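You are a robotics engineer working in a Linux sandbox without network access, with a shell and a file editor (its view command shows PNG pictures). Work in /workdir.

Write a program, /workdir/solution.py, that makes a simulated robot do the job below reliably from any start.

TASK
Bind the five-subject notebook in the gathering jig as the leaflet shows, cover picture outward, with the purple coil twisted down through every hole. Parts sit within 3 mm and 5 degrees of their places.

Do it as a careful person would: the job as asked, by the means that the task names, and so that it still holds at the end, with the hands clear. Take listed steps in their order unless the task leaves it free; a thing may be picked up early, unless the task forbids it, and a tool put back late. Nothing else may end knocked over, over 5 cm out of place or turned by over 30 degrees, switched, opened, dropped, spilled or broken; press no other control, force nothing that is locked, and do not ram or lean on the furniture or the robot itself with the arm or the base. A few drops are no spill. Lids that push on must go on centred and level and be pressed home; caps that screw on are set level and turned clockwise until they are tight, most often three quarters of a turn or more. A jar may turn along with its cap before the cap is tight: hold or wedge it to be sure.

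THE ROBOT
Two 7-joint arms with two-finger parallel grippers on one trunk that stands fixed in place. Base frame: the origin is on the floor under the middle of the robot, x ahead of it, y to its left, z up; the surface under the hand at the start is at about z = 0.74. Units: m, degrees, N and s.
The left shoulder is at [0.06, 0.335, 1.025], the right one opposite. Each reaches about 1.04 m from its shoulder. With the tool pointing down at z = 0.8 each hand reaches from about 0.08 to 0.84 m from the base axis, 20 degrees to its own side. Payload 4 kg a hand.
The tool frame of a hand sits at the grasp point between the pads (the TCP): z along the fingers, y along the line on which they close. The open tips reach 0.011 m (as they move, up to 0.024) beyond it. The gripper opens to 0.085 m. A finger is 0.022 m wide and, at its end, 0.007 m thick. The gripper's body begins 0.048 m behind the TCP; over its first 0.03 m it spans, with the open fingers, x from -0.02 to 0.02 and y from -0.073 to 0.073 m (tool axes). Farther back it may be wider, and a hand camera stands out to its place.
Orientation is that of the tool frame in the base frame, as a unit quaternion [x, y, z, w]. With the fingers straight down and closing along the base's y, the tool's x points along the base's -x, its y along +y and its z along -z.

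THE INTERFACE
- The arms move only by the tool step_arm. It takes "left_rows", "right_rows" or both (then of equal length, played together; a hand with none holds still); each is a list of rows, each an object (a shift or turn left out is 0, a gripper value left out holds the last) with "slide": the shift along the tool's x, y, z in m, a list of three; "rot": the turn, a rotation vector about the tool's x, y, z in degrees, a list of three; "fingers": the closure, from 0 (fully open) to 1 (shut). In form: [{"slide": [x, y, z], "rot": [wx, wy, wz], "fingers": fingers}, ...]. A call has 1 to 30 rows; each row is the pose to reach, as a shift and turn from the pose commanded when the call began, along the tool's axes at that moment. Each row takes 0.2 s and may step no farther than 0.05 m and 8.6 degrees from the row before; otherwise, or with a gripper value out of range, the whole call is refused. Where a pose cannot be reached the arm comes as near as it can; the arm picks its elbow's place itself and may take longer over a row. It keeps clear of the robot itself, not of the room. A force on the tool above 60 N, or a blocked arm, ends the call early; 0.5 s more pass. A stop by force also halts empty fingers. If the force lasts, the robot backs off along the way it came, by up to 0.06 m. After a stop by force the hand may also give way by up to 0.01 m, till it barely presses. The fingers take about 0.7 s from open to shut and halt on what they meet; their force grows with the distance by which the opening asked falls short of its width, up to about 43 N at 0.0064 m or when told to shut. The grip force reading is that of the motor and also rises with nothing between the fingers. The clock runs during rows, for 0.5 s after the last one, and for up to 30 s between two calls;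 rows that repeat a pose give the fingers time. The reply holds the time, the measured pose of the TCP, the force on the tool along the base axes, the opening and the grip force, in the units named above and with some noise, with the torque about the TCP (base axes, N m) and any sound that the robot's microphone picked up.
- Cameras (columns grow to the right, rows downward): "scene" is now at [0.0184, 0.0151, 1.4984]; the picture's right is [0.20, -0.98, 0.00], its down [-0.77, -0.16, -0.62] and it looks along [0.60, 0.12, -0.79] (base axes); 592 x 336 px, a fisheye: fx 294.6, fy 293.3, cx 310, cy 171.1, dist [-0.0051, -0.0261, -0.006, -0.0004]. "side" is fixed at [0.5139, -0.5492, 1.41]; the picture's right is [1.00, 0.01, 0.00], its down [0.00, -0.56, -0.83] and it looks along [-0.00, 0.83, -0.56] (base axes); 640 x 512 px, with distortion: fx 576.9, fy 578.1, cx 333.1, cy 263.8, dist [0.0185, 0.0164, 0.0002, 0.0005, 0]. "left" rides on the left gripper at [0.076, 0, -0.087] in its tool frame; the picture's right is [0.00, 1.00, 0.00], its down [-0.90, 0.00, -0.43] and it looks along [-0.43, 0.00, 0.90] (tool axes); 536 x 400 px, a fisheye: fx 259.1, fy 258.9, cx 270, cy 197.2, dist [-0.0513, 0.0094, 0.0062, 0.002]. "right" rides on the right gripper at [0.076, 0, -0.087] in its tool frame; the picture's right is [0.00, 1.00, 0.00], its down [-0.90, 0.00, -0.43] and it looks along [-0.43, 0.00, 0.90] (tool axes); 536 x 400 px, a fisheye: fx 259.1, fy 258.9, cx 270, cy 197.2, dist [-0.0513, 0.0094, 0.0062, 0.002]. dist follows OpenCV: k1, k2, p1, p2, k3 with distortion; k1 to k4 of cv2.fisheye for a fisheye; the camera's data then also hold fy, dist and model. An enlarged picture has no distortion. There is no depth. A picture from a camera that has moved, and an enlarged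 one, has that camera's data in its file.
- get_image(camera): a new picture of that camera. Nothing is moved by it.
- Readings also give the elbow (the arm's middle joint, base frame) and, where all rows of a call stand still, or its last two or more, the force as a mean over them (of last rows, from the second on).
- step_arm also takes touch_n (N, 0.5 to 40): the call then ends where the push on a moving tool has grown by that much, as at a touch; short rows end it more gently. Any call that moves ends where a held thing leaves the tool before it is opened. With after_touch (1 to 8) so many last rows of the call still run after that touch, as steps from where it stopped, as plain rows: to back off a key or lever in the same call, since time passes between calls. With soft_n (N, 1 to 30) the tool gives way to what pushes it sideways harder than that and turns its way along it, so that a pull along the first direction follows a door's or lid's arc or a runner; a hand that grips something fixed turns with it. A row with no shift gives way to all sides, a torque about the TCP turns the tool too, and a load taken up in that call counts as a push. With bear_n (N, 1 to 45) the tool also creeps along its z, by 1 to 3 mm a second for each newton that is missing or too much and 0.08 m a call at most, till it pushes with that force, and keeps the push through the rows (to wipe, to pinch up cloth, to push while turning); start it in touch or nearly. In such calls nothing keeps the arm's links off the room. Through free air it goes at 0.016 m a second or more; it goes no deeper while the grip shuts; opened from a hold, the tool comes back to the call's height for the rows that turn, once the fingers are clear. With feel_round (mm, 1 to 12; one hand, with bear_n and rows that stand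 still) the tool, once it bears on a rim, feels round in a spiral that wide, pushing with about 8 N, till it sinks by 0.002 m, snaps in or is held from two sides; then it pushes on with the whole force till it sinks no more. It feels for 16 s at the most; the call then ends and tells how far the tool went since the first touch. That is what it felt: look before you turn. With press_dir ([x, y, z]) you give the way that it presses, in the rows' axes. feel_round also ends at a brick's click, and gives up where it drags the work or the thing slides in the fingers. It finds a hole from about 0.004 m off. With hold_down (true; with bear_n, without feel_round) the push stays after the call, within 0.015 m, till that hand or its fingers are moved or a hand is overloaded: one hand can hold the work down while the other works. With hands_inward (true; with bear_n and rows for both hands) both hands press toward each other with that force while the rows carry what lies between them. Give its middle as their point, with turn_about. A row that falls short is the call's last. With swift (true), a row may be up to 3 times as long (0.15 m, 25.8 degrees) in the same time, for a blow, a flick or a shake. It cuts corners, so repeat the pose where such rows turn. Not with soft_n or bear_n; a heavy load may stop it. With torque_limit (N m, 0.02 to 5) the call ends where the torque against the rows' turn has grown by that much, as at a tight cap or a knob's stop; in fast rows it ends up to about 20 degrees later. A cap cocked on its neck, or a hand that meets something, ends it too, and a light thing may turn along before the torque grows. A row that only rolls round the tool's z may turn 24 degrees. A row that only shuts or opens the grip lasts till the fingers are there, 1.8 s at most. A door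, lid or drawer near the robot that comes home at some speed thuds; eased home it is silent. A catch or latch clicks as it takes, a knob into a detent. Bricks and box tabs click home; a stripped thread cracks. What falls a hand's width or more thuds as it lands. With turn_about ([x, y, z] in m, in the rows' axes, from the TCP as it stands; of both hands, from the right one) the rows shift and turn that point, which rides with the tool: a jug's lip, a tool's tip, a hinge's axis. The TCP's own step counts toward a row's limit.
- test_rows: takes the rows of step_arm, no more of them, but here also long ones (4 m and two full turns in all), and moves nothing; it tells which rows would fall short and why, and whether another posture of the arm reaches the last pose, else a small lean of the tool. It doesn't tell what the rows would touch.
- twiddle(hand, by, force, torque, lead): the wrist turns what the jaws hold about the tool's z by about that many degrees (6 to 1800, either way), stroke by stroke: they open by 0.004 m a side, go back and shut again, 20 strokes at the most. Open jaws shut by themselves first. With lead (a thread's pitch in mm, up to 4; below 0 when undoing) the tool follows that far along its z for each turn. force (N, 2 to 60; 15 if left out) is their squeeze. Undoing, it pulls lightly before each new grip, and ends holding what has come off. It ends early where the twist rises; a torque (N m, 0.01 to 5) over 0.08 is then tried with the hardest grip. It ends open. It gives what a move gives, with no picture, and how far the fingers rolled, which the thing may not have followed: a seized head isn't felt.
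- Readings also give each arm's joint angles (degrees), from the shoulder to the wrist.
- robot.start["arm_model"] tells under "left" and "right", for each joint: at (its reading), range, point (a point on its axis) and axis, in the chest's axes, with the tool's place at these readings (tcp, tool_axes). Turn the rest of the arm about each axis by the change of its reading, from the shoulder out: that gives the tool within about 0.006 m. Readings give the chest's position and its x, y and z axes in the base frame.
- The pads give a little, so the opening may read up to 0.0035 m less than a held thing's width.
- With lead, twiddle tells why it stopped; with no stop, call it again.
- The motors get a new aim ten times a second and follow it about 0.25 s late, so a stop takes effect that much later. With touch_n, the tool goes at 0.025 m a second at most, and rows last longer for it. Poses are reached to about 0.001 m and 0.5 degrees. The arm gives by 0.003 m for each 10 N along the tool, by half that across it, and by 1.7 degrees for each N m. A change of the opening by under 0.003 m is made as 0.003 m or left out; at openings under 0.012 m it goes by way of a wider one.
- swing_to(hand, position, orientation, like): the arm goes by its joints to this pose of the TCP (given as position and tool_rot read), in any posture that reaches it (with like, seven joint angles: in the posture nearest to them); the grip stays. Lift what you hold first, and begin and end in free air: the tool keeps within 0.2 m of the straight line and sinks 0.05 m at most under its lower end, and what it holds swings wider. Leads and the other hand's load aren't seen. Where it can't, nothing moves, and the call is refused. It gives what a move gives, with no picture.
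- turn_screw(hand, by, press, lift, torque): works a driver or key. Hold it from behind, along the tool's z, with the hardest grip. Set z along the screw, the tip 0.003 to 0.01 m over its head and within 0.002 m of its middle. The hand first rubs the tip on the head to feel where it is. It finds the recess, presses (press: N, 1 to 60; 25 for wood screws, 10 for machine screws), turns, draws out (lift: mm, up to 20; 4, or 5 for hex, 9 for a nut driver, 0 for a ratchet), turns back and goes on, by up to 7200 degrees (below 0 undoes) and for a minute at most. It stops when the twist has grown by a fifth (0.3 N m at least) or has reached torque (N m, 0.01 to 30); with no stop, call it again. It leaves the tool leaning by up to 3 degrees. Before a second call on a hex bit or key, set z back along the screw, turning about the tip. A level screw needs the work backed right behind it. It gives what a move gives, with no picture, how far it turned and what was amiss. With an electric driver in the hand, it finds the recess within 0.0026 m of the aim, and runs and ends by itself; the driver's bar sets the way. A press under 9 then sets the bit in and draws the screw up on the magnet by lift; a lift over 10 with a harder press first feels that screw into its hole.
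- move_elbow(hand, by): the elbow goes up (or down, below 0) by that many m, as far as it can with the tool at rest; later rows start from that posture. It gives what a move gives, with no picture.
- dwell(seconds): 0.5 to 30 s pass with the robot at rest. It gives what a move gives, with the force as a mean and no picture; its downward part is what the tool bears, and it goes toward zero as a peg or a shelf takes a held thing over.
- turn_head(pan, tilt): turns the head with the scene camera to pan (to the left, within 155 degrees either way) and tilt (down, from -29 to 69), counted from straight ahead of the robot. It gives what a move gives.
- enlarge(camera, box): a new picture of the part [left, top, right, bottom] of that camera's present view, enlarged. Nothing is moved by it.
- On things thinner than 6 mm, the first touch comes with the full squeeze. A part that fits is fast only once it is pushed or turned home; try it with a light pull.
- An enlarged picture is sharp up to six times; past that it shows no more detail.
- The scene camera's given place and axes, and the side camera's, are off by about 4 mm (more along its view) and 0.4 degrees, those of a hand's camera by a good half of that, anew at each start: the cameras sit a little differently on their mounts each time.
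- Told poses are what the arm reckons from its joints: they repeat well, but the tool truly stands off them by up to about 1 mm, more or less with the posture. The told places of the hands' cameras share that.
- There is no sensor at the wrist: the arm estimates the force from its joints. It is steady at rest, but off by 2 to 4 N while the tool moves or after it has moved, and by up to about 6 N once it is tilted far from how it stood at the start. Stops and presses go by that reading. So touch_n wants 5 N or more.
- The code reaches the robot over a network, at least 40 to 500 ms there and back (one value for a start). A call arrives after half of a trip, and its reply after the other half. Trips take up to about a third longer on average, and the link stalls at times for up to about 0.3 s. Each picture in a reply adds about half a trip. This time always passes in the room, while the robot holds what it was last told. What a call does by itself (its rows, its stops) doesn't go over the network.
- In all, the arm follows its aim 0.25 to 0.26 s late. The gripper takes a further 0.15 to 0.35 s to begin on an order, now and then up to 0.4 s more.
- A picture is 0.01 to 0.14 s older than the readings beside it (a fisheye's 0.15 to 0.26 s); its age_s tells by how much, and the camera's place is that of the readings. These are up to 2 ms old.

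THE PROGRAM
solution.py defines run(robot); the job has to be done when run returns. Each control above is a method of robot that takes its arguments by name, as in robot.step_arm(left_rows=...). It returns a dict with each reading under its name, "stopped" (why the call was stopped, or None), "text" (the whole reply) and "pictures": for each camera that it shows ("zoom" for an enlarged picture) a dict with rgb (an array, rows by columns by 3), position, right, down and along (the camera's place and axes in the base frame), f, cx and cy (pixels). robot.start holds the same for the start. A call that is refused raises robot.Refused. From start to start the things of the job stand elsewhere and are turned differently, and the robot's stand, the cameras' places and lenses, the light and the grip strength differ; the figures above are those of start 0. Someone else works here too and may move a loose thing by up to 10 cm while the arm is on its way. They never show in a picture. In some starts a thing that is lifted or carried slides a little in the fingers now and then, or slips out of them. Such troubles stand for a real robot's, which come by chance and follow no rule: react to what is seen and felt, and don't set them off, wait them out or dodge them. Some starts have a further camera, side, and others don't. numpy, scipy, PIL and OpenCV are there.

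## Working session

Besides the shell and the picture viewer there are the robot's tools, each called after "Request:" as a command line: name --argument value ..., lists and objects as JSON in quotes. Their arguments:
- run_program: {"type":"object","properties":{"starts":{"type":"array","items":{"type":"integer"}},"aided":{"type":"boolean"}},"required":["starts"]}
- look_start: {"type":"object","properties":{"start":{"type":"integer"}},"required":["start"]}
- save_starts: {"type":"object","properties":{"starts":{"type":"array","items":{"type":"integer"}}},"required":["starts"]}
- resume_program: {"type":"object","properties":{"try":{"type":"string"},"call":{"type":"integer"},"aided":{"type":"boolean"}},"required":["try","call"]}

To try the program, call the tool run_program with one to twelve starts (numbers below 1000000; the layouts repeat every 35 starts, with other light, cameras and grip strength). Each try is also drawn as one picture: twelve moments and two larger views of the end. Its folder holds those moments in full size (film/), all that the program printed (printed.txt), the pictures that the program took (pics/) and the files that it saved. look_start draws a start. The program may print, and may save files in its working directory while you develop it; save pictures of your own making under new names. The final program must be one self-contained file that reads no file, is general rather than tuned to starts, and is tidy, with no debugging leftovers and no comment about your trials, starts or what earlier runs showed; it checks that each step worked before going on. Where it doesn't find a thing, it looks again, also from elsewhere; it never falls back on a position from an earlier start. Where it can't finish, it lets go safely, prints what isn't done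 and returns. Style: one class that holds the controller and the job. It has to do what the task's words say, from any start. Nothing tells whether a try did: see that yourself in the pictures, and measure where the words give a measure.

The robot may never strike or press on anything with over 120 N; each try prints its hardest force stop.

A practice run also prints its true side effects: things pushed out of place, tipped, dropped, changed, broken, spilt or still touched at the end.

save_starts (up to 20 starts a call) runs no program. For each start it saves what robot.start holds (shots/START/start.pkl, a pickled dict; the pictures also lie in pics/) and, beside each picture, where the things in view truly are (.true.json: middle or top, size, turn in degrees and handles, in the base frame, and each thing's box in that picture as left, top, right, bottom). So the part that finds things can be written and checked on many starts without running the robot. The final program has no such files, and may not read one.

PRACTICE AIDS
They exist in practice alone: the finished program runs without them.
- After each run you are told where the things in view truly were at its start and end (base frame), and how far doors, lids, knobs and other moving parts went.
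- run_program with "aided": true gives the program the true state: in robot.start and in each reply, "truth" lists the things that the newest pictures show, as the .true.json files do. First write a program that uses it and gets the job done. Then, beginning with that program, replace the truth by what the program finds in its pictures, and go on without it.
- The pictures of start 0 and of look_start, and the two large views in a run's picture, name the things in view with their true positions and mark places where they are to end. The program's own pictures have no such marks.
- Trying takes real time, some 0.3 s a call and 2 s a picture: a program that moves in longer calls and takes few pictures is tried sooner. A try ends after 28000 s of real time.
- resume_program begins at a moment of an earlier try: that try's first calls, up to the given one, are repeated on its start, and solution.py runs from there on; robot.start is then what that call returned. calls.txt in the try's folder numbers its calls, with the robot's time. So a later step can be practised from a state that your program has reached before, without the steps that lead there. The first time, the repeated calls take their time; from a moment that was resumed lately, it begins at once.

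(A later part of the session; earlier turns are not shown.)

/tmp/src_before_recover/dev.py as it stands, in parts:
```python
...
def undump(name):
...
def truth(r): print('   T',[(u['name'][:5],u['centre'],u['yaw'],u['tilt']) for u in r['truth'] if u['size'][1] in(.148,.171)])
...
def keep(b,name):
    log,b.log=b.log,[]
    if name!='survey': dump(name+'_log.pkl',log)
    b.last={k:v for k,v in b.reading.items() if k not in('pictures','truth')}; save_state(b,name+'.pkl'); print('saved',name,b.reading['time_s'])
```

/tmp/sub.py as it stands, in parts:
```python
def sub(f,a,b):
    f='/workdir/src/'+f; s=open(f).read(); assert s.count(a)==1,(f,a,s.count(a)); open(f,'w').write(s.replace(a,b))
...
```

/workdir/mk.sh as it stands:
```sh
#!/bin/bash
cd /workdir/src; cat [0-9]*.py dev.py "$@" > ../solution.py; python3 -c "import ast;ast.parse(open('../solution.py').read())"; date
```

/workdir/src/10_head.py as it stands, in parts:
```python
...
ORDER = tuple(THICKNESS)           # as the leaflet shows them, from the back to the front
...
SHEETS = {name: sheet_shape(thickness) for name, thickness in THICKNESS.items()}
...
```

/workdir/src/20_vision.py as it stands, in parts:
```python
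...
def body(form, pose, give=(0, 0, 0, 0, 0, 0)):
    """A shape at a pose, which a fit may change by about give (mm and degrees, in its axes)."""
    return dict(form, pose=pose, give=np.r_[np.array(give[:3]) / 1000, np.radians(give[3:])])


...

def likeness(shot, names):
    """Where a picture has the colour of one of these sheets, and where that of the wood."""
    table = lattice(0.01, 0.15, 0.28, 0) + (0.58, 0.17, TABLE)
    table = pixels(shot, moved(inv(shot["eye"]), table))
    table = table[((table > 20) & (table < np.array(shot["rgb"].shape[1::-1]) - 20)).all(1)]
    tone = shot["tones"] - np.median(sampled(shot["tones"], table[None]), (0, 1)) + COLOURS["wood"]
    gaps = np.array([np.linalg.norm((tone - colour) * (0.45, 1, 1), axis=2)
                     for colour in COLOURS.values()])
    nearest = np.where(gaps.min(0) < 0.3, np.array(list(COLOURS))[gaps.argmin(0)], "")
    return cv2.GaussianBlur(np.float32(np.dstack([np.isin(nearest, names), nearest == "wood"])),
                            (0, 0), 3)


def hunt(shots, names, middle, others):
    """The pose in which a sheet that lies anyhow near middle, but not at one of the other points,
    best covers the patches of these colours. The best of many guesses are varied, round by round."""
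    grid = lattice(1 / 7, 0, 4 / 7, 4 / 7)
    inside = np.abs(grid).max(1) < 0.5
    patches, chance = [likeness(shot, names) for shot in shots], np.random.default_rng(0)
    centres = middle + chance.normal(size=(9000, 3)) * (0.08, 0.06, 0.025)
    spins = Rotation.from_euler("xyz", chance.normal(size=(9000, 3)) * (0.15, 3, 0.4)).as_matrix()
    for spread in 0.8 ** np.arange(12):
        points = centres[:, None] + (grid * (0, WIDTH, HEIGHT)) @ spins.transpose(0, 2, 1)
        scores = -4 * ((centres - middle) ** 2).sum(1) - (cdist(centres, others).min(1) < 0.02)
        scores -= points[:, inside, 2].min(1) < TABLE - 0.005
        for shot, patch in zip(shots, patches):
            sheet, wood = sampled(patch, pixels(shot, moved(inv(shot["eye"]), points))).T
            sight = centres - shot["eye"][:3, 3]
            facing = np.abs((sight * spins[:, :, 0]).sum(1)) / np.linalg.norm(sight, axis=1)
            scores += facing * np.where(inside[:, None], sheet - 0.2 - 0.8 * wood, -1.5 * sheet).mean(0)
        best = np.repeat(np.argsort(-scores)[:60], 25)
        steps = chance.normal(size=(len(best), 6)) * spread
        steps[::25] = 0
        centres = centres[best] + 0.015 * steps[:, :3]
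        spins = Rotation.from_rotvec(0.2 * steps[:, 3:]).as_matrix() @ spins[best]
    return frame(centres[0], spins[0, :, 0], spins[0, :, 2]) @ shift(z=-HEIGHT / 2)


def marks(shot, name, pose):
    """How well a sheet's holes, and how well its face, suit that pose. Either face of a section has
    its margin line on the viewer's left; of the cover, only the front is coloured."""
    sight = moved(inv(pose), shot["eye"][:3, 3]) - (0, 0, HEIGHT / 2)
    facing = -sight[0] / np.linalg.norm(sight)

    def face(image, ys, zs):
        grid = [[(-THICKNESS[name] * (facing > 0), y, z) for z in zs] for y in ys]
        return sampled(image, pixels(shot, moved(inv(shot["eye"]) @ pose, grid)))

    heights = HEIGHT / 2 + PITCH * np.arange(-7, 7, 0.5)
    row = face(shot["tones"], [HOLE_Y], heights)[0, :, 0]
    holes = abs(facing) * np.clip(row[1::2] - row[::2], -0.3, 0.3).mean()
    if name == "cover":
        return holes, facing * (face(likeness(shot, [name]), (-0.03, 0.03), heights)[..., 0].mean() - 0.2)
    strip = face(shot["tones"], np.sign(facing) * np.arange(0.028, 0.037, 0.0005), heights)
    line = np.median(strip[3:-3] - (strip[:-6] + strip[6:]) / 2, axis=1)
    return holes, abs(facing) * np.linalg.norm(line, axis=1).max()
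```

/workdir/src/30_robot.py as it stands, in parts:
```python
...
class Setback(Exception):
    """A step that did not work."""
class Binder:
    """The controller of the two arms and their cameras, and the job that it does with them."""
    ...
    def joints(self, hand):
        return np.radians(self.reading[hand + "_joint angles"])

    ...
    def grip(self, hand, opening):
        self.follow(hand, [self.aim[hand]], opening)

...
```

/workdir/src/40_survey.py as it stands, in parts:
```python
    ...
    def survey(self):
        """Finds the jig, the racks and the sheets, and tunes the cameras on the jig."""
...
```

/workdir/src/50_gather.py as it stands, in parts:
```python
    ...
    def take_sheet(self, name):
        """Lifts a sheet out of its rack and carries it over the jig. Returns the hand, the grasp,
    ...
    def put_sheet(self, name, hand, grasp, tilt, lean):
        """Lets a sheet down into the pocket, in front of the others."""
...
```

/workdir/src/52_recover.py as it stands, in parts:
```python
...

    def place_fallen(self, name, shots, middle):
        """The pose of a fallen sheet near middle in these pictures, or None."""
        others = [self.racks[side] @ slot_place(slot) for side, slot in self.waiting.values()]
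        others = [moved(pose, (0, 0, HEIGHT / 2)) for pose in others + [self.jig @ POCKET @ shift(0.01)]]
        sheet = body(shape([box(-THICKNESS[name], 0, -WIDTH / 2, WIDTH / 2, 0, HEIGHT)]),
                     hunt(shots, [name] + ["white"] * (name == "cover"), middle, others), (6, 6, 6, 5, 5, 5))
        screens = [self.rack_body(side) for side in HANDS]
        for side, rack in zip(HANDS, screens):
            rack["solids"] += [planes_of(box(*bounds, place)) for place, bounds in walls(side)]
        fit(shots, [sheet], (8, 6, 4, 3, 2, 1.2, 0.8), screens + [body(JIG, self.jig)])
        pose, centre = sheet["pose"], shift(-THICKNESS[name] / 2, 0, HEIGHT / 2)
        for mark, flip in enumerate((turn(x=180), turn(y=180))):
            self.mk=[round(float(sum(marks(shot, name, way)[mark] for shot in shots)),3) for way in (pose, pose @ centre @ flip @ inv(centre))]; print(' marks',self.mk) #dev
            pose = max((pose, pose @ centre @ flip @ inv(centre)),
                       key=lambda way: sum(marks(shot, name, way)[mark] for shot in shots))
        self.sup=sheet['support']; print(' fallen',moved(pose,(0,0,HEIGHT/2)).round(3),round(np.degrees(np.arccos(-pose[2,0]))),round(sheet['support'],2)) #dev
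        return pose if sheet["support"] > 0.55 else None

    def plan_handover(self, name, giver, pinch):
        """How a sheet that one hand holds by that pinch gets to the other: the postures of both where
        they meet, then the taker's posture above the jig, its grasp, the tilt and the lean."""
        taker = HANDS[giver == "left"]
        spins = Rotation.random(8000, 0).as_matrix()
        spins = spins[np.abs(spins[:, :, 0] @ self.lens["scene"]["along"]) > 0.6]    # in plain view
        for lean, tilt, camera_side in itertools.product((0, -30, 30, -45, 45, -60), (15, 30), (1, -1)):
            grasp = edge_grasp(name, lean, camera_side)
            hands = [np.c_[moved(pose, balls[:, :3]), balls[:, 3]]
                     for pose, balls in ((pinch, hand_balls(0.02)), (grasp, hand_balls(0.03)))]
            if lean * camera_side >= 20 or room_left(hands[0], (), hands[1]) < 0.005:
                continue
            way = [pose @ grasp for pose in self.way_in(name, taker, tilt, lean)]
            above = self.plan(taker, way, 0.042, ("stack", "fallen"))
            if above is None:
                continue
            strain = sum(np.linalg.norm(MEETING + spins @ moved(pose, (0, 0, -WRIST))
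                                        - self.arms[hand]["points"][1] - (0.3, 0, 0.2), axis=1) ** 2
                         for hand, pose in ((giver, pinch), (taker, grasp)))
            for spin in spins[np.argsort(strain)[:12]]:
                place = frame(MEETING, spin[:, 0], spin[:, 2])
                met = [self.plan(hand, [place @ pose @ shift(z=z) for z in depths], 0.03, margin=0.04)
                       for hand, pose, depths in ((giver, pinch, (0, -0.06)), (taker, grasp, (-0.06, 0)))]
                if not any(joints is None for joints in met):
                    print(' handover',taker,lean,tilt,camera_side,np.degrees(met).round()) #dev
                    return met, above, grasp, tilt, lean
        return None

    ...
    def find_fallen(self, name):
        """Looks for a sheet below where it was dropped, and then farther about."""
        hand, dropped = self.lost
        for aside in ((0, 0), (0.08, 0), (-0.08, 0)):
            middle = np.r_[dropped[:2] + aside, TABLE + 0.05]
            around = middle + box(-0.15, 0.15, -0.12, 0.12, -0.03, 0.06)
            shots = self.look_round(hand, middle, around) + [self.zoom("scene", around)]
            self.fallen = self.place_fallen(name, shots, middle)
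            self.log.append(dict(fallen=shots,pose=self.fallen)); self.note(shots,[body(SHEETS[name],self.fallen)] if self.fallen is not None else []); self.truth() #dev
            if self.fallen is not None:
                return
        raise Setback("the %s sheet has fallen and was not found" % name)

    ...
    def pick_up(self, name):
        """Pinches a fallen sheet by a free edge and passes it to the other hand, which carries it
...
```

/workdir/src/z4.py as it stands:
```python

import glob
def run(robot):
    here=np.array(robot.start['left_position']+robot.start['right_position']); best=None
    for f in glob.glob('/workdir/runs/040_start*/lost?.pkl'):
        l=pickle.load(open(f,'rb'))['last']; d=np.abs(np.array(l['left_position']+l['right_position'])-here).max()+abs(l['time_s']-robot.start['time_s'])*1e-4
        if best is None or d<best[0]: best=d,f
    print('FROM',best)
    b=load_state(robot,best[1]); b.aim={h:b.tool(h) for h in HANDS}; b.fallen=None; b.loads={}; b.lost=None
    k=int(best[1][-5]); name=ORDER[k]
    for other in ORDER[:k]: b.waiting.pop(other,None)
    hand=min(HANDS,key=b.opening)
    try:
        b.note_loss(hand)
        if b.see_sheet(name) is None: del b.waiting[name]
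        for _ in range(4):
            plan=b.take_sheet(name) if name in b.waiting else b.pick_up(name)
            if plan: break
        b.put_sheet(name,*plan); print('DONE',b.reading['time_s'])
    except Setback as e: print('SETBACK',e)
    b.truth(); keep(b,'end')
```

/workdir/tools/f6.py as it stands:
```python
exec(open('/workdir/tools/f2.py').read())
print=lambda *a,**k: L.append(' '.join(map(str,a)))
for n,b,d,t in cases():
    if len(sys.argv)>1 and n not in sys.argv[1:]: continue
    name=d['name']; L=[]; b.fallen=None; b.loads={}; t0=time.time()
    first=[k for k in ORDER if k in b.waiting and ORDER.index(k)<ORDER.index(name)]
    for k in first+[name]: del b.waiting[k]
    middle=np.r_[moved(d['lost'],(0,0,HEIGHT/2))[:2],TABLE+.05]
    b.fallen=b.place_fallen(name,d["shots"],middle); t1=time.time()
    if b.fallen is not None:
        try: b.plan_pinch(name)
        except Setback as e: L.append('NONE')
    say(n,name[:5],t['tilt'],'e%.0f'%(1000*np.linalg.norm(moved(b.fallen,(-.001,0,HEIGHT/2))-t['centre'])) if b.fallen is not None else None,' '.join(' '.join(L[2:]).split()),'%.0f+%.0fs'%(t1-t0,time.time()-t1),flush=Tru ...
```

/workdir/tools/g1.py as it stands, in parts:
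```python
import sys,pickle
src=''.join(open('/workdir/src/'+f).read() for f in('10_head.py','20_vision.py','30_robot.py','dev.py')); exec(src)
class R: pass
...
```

View /workdir/v/a.png

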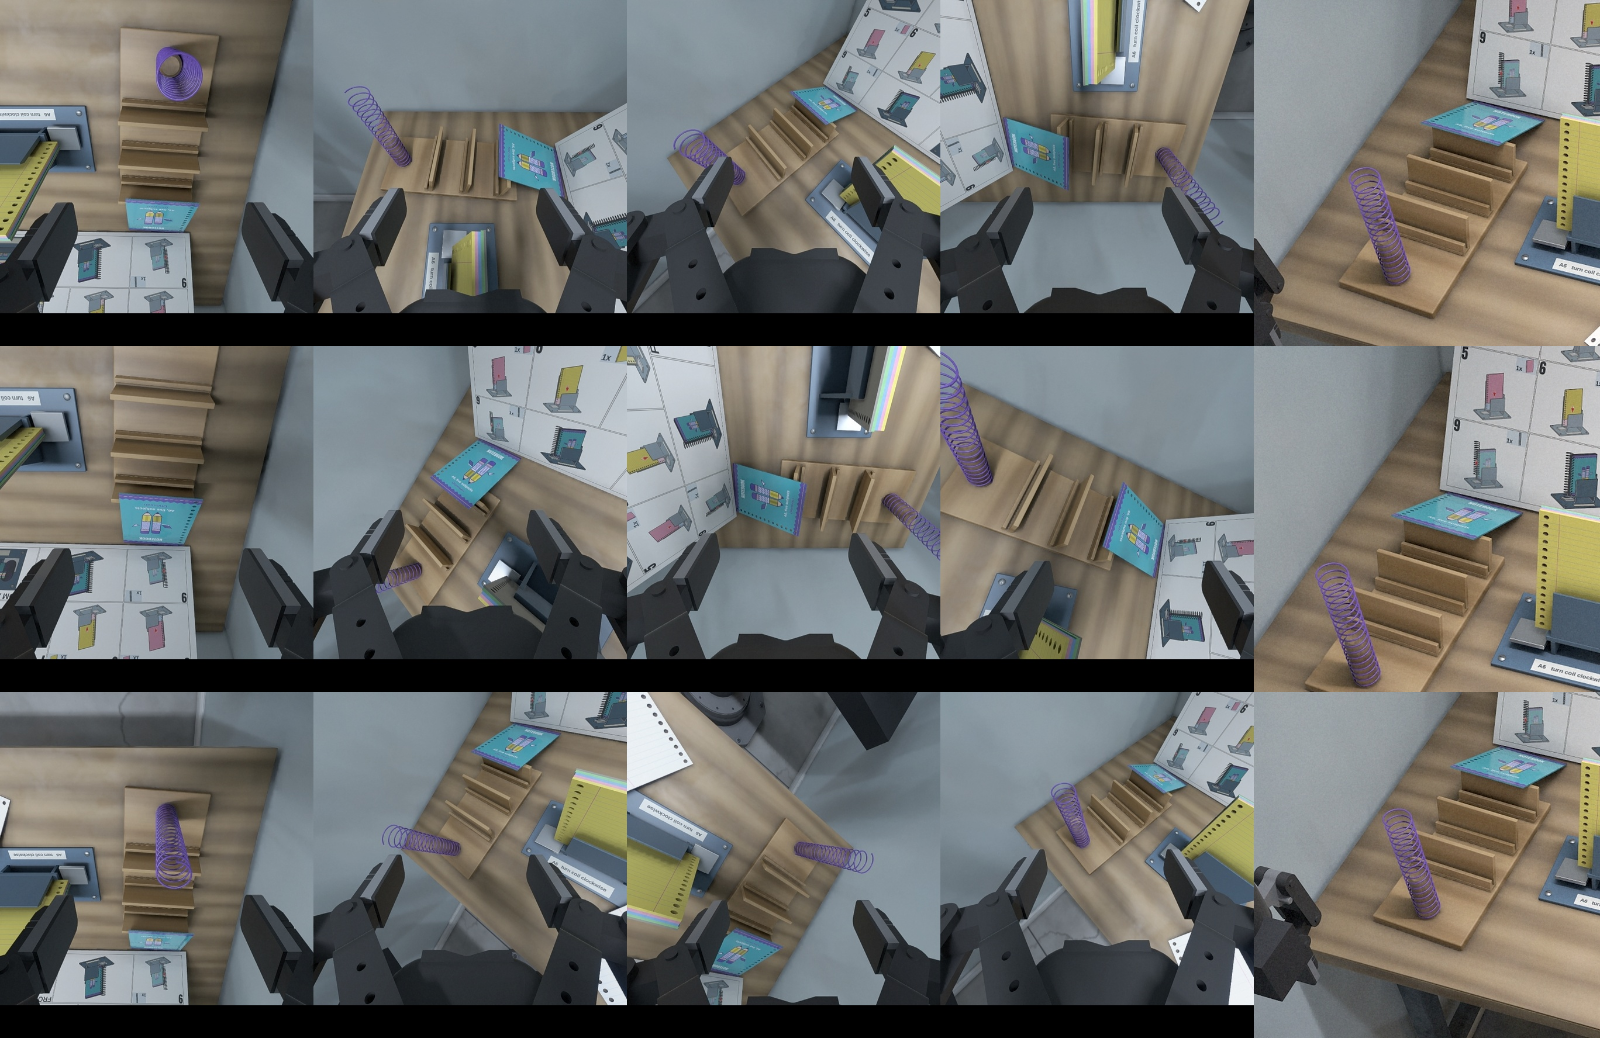

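```bash
cd /workdir; cat tools/lib.py; cat tools/f2.py; cat > /tmp/e3.py <<'EOF'
exec(open('/tmp/sub.py').read())
sub('52_recover.py','''    def place_fallen(self, name, shots, middle):
        """The pose of a fallen sheet near middle in these pictures, or None."""
''','''    def place_fallen(self, name, colour, shots, middle):
        """The pose of a fallen sheet that shows that colour near middle in these pictures, or None."""
''')
sub('52_recover.py','''hunt(shots, [name] + ["white"] * (name == "cover"), middle, others)''','''hunt(shots, colour, middle, others)''')
sub('52_recover.py','''            self.fallen = self.place_fallen(name, shots, middle)
            self.log.append(dict(fallen=shots,pose=self.fallen)); self.note(shots,[body(SHEETS[name],self.fallen)] if self.fallen is not None else []); self.truth() #dev
            if self.fallen is not None:
                return
''','''            for colour in [name] + ["white"] * (name == "cover"):        # its back is white
                self.fallen = self.place_fallen(name, colour, shots, middle)
                self.log.append(dict(fallen=shots,pose=self.fallen,middle=middle,name=name)); self.note(shots,[body(SHEETS[name],self.fallen)] if self.fallen is not None else []); self.truth() #dev
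                if self.fallen is not None:
                    return
''')
sub('20_vision.py','''def likeness(shot, names):
    """Where a picture has the colour of one of these sheets, and where that of the wood."""''','''def likeness(shot, name):
    """Where a picture has the colour of that sheet, and where that of the wood."""''')
sub('20_vision.py','''    return cv2.GaussianBlur(np.float32(np.dstack([np.isin(nearest, names), nearest == "wood"])),
                            (0, 0), 3)''','''    return cv2.GaussianBlur(np.float32(np.dstack([nearest == name, nearest == "wood"])), (0, 0), 3)''')
sub('20_vision.py','def hunt(shots, names, middle, others):','def hunt(shots, name, middle, others):')
sub('20_vision.py','best covers the patches of these colours.','best covers the patches of its colour.')
sub('20_vision.py','[likeness(shot, names) for shot in shots]','[likeness(shot, name) for shot in shots]')
sub('20_vision.py','likeness(shot, [name])','likeness(shot, name)')
sub('52_recover.py','''                if not any(joints is None for joints in met):''','''                if all(joints is not None and joints[3] < np.radians(122) for joints in met):''')
EOF
python3 /tmp/e3.py; ./mk.sh z4.py
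sed -i 's/b.fallen=b.place_fallen(name,d\["shots"\],middle);/b.fallen=b.place_fallen(name,name,d["shots"],middle); b.fallen=b.place_fallen(name,"white",d["shots"],middle) if b.fallen is None and name=="cover" else b.fallen;/' tools/f6.py
cat > tools/f7.py <<'EOF'
exec(open('/workdir/tools/lib.py').read())
b=Binder.__new__(Binder); b.__dict__.update(undump('/workdir/runs/044_start178/end.pkl'))
ims=[]
for e,mid in zip(undump('/workdir/runs/044_start178/end_log.pkl'),(0,.08,-.08)):
    print(b.place_fallen('cover','cover',e['fallen'],np.r_[b.lost[1][:2]+(mid,0),.79]) is not None)
    ims.append(np.concatenate([cv2.resize(np.uint8(255*likeness(s,'cover')[...,0]),(300,300)) for s in e['fallen']],1))
cv2.imwrite('/workdir/v/a.png',np.concatenate(ims,0))
EOF
python3 tools/f7.py; nproc
```

```text
import sys,pickle,glob,time,os
exec(''.join(open('/workdir/src/'+f).read() for f in sorted(os.listdir('/workdir/src')) if f[0].isdigit())+open('/workdir/src/dev.py').read())
class Fake:
    class Refused(Exception): pass
def fake(n):
    r=Fake(); r.start=pickle.load(open(f'/workdir/shots/{n}/start.pkl','rb')); return Binder(r)
exec(open('/workdir/tools/lib.py').read())
KEY={'back board':'back board','cover':'front cover'}
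def cases():
    for f in sorted(glob.glob('runs/040_*/fall*.pkl')):
        d=undump(f); b=Binder.__new__(Binder); b.__dict__.update(undump(f.replace('fall','lost'))); b.reading=b.last
        c=[t for t in d['truth'] if t['size'][1]==.148 and t['name']==KEY.get(d['name'],'punched section') and not(t['tilt'] in(79,80,78) and abs(t['centre'][2]-.829)<.002) and t['centre'][2]<.84]
        c.sort(key=lambda t:np.linalg.norm(np.array(t['centre'][:2])-d['lost'][:2,3]))
        yield f[14:17],b,d,(c[0] if c else None)
if __name__=='__main__' and len(sys.argv)>1 and sys.argv[1]=='tones':
  for n,b,d,t in cases():
    if not t: say(n,d['name'],None); continue
    out=[]
    for s in d['shots']:
        g=np.array(list(itertools.product(np.linspace(.42,.75,30),np.linspace(-.12,.45,30),[TABLE])))
        P=lambda p:sampled(s['tones'],pixels(s,moved(inv(s['eye']),np.atleast_2d(p)[None])))[0]
        px=pixels(s,moved(inv(s['eye']),g)); ok=((px>40)&(px<np.array(s['rgb'].shape[1::-1])-40)).all(1)
        w=np.median(P(g[ok]),0); out.append((P(t['centre'])[0]-w).round(1))
    say(n,d['name'][:5],t['tilt'],w.round(2),b.colours[d['name']].round(2),'|',*out)
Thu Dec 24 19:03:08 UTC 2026
 marks [0.388, -0.002]
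 marks [-0.669, 0.67]
 fallen [0.733 0.383 0.777] 28 0.82
True
 marks [0.725, 0.009]
 marks [-0.581, 0.575]
 fallen [0.733 0.383 0.777] 28 0.86
True
 marks [0.076, -0.035]
 marks [-0.443, 0.451]
 fallen [0.733 0.382 0.778] 28 0.68
True
2
```

```bash
cd /workdir; cat > src/z5.py <<'EOF'

import sys
_follow=Binder.follow
def _f(self,hand,poses,opening=None,**o):
    fr=sys._getframe(1)
    if fr.f_code.co_name=='take_sheet' and fr.f_locals['name'] in Binder.todrop:
        name=fr.f_locals['name']; Binder.todrop.remove(name); rng=Binder.rng
        r=int(rng.integers(9,13) if rng.random()<.7 else rng.integers(13,len(poses)-4))
        _follow(self,hand,poses[:r]+poses[r-1:r]); self.grip(hand,0.005)
        print('DROP',name,hand,r,len(poses),self.reading['time_s']); keep(self,'lost%d'%ORDER.index(name)); return False
    return _follow(self,hand,poses,opening,**o)
Binder.follow=_f
def run(robot):
    b=Binder(robot); b.survey(); Binder.rng=rng=np.random.default_rng(int(abs(b.jig[0,3]*1e7+b.racks['left'][0,3]*1e6)))
    Binder.todrop=[n for n in ORDER if rng.random()<.55]; strays=0
    for name in ORDER:
        if not Binder.todrop: break
        try:
            fell=False
            for _ in range(5):
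                fell|=name not in b.waiting
                plan=b.take_sheet(name) if name in b.waiting else b.pick_up(name)
                if plan: break
            else: raise Setback('five times')
            b.put_sheet(name,*plan)
            if fell: print('DONE',name,b.reading['time_s'])
        except (Setback,robot.Refused) as e:
            print('SETBACK',e,b.reading['time_s']); b.truth(); keep(b,'bad%d'%ORDER.index(name)); strays+=1
            if strays>1 or 'fallen' not in str(e): break
            b.fallen=None
    keep(b,'end')
EOF
./mk.sh z5.py
```

```text
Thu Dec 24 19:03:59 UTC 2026
```

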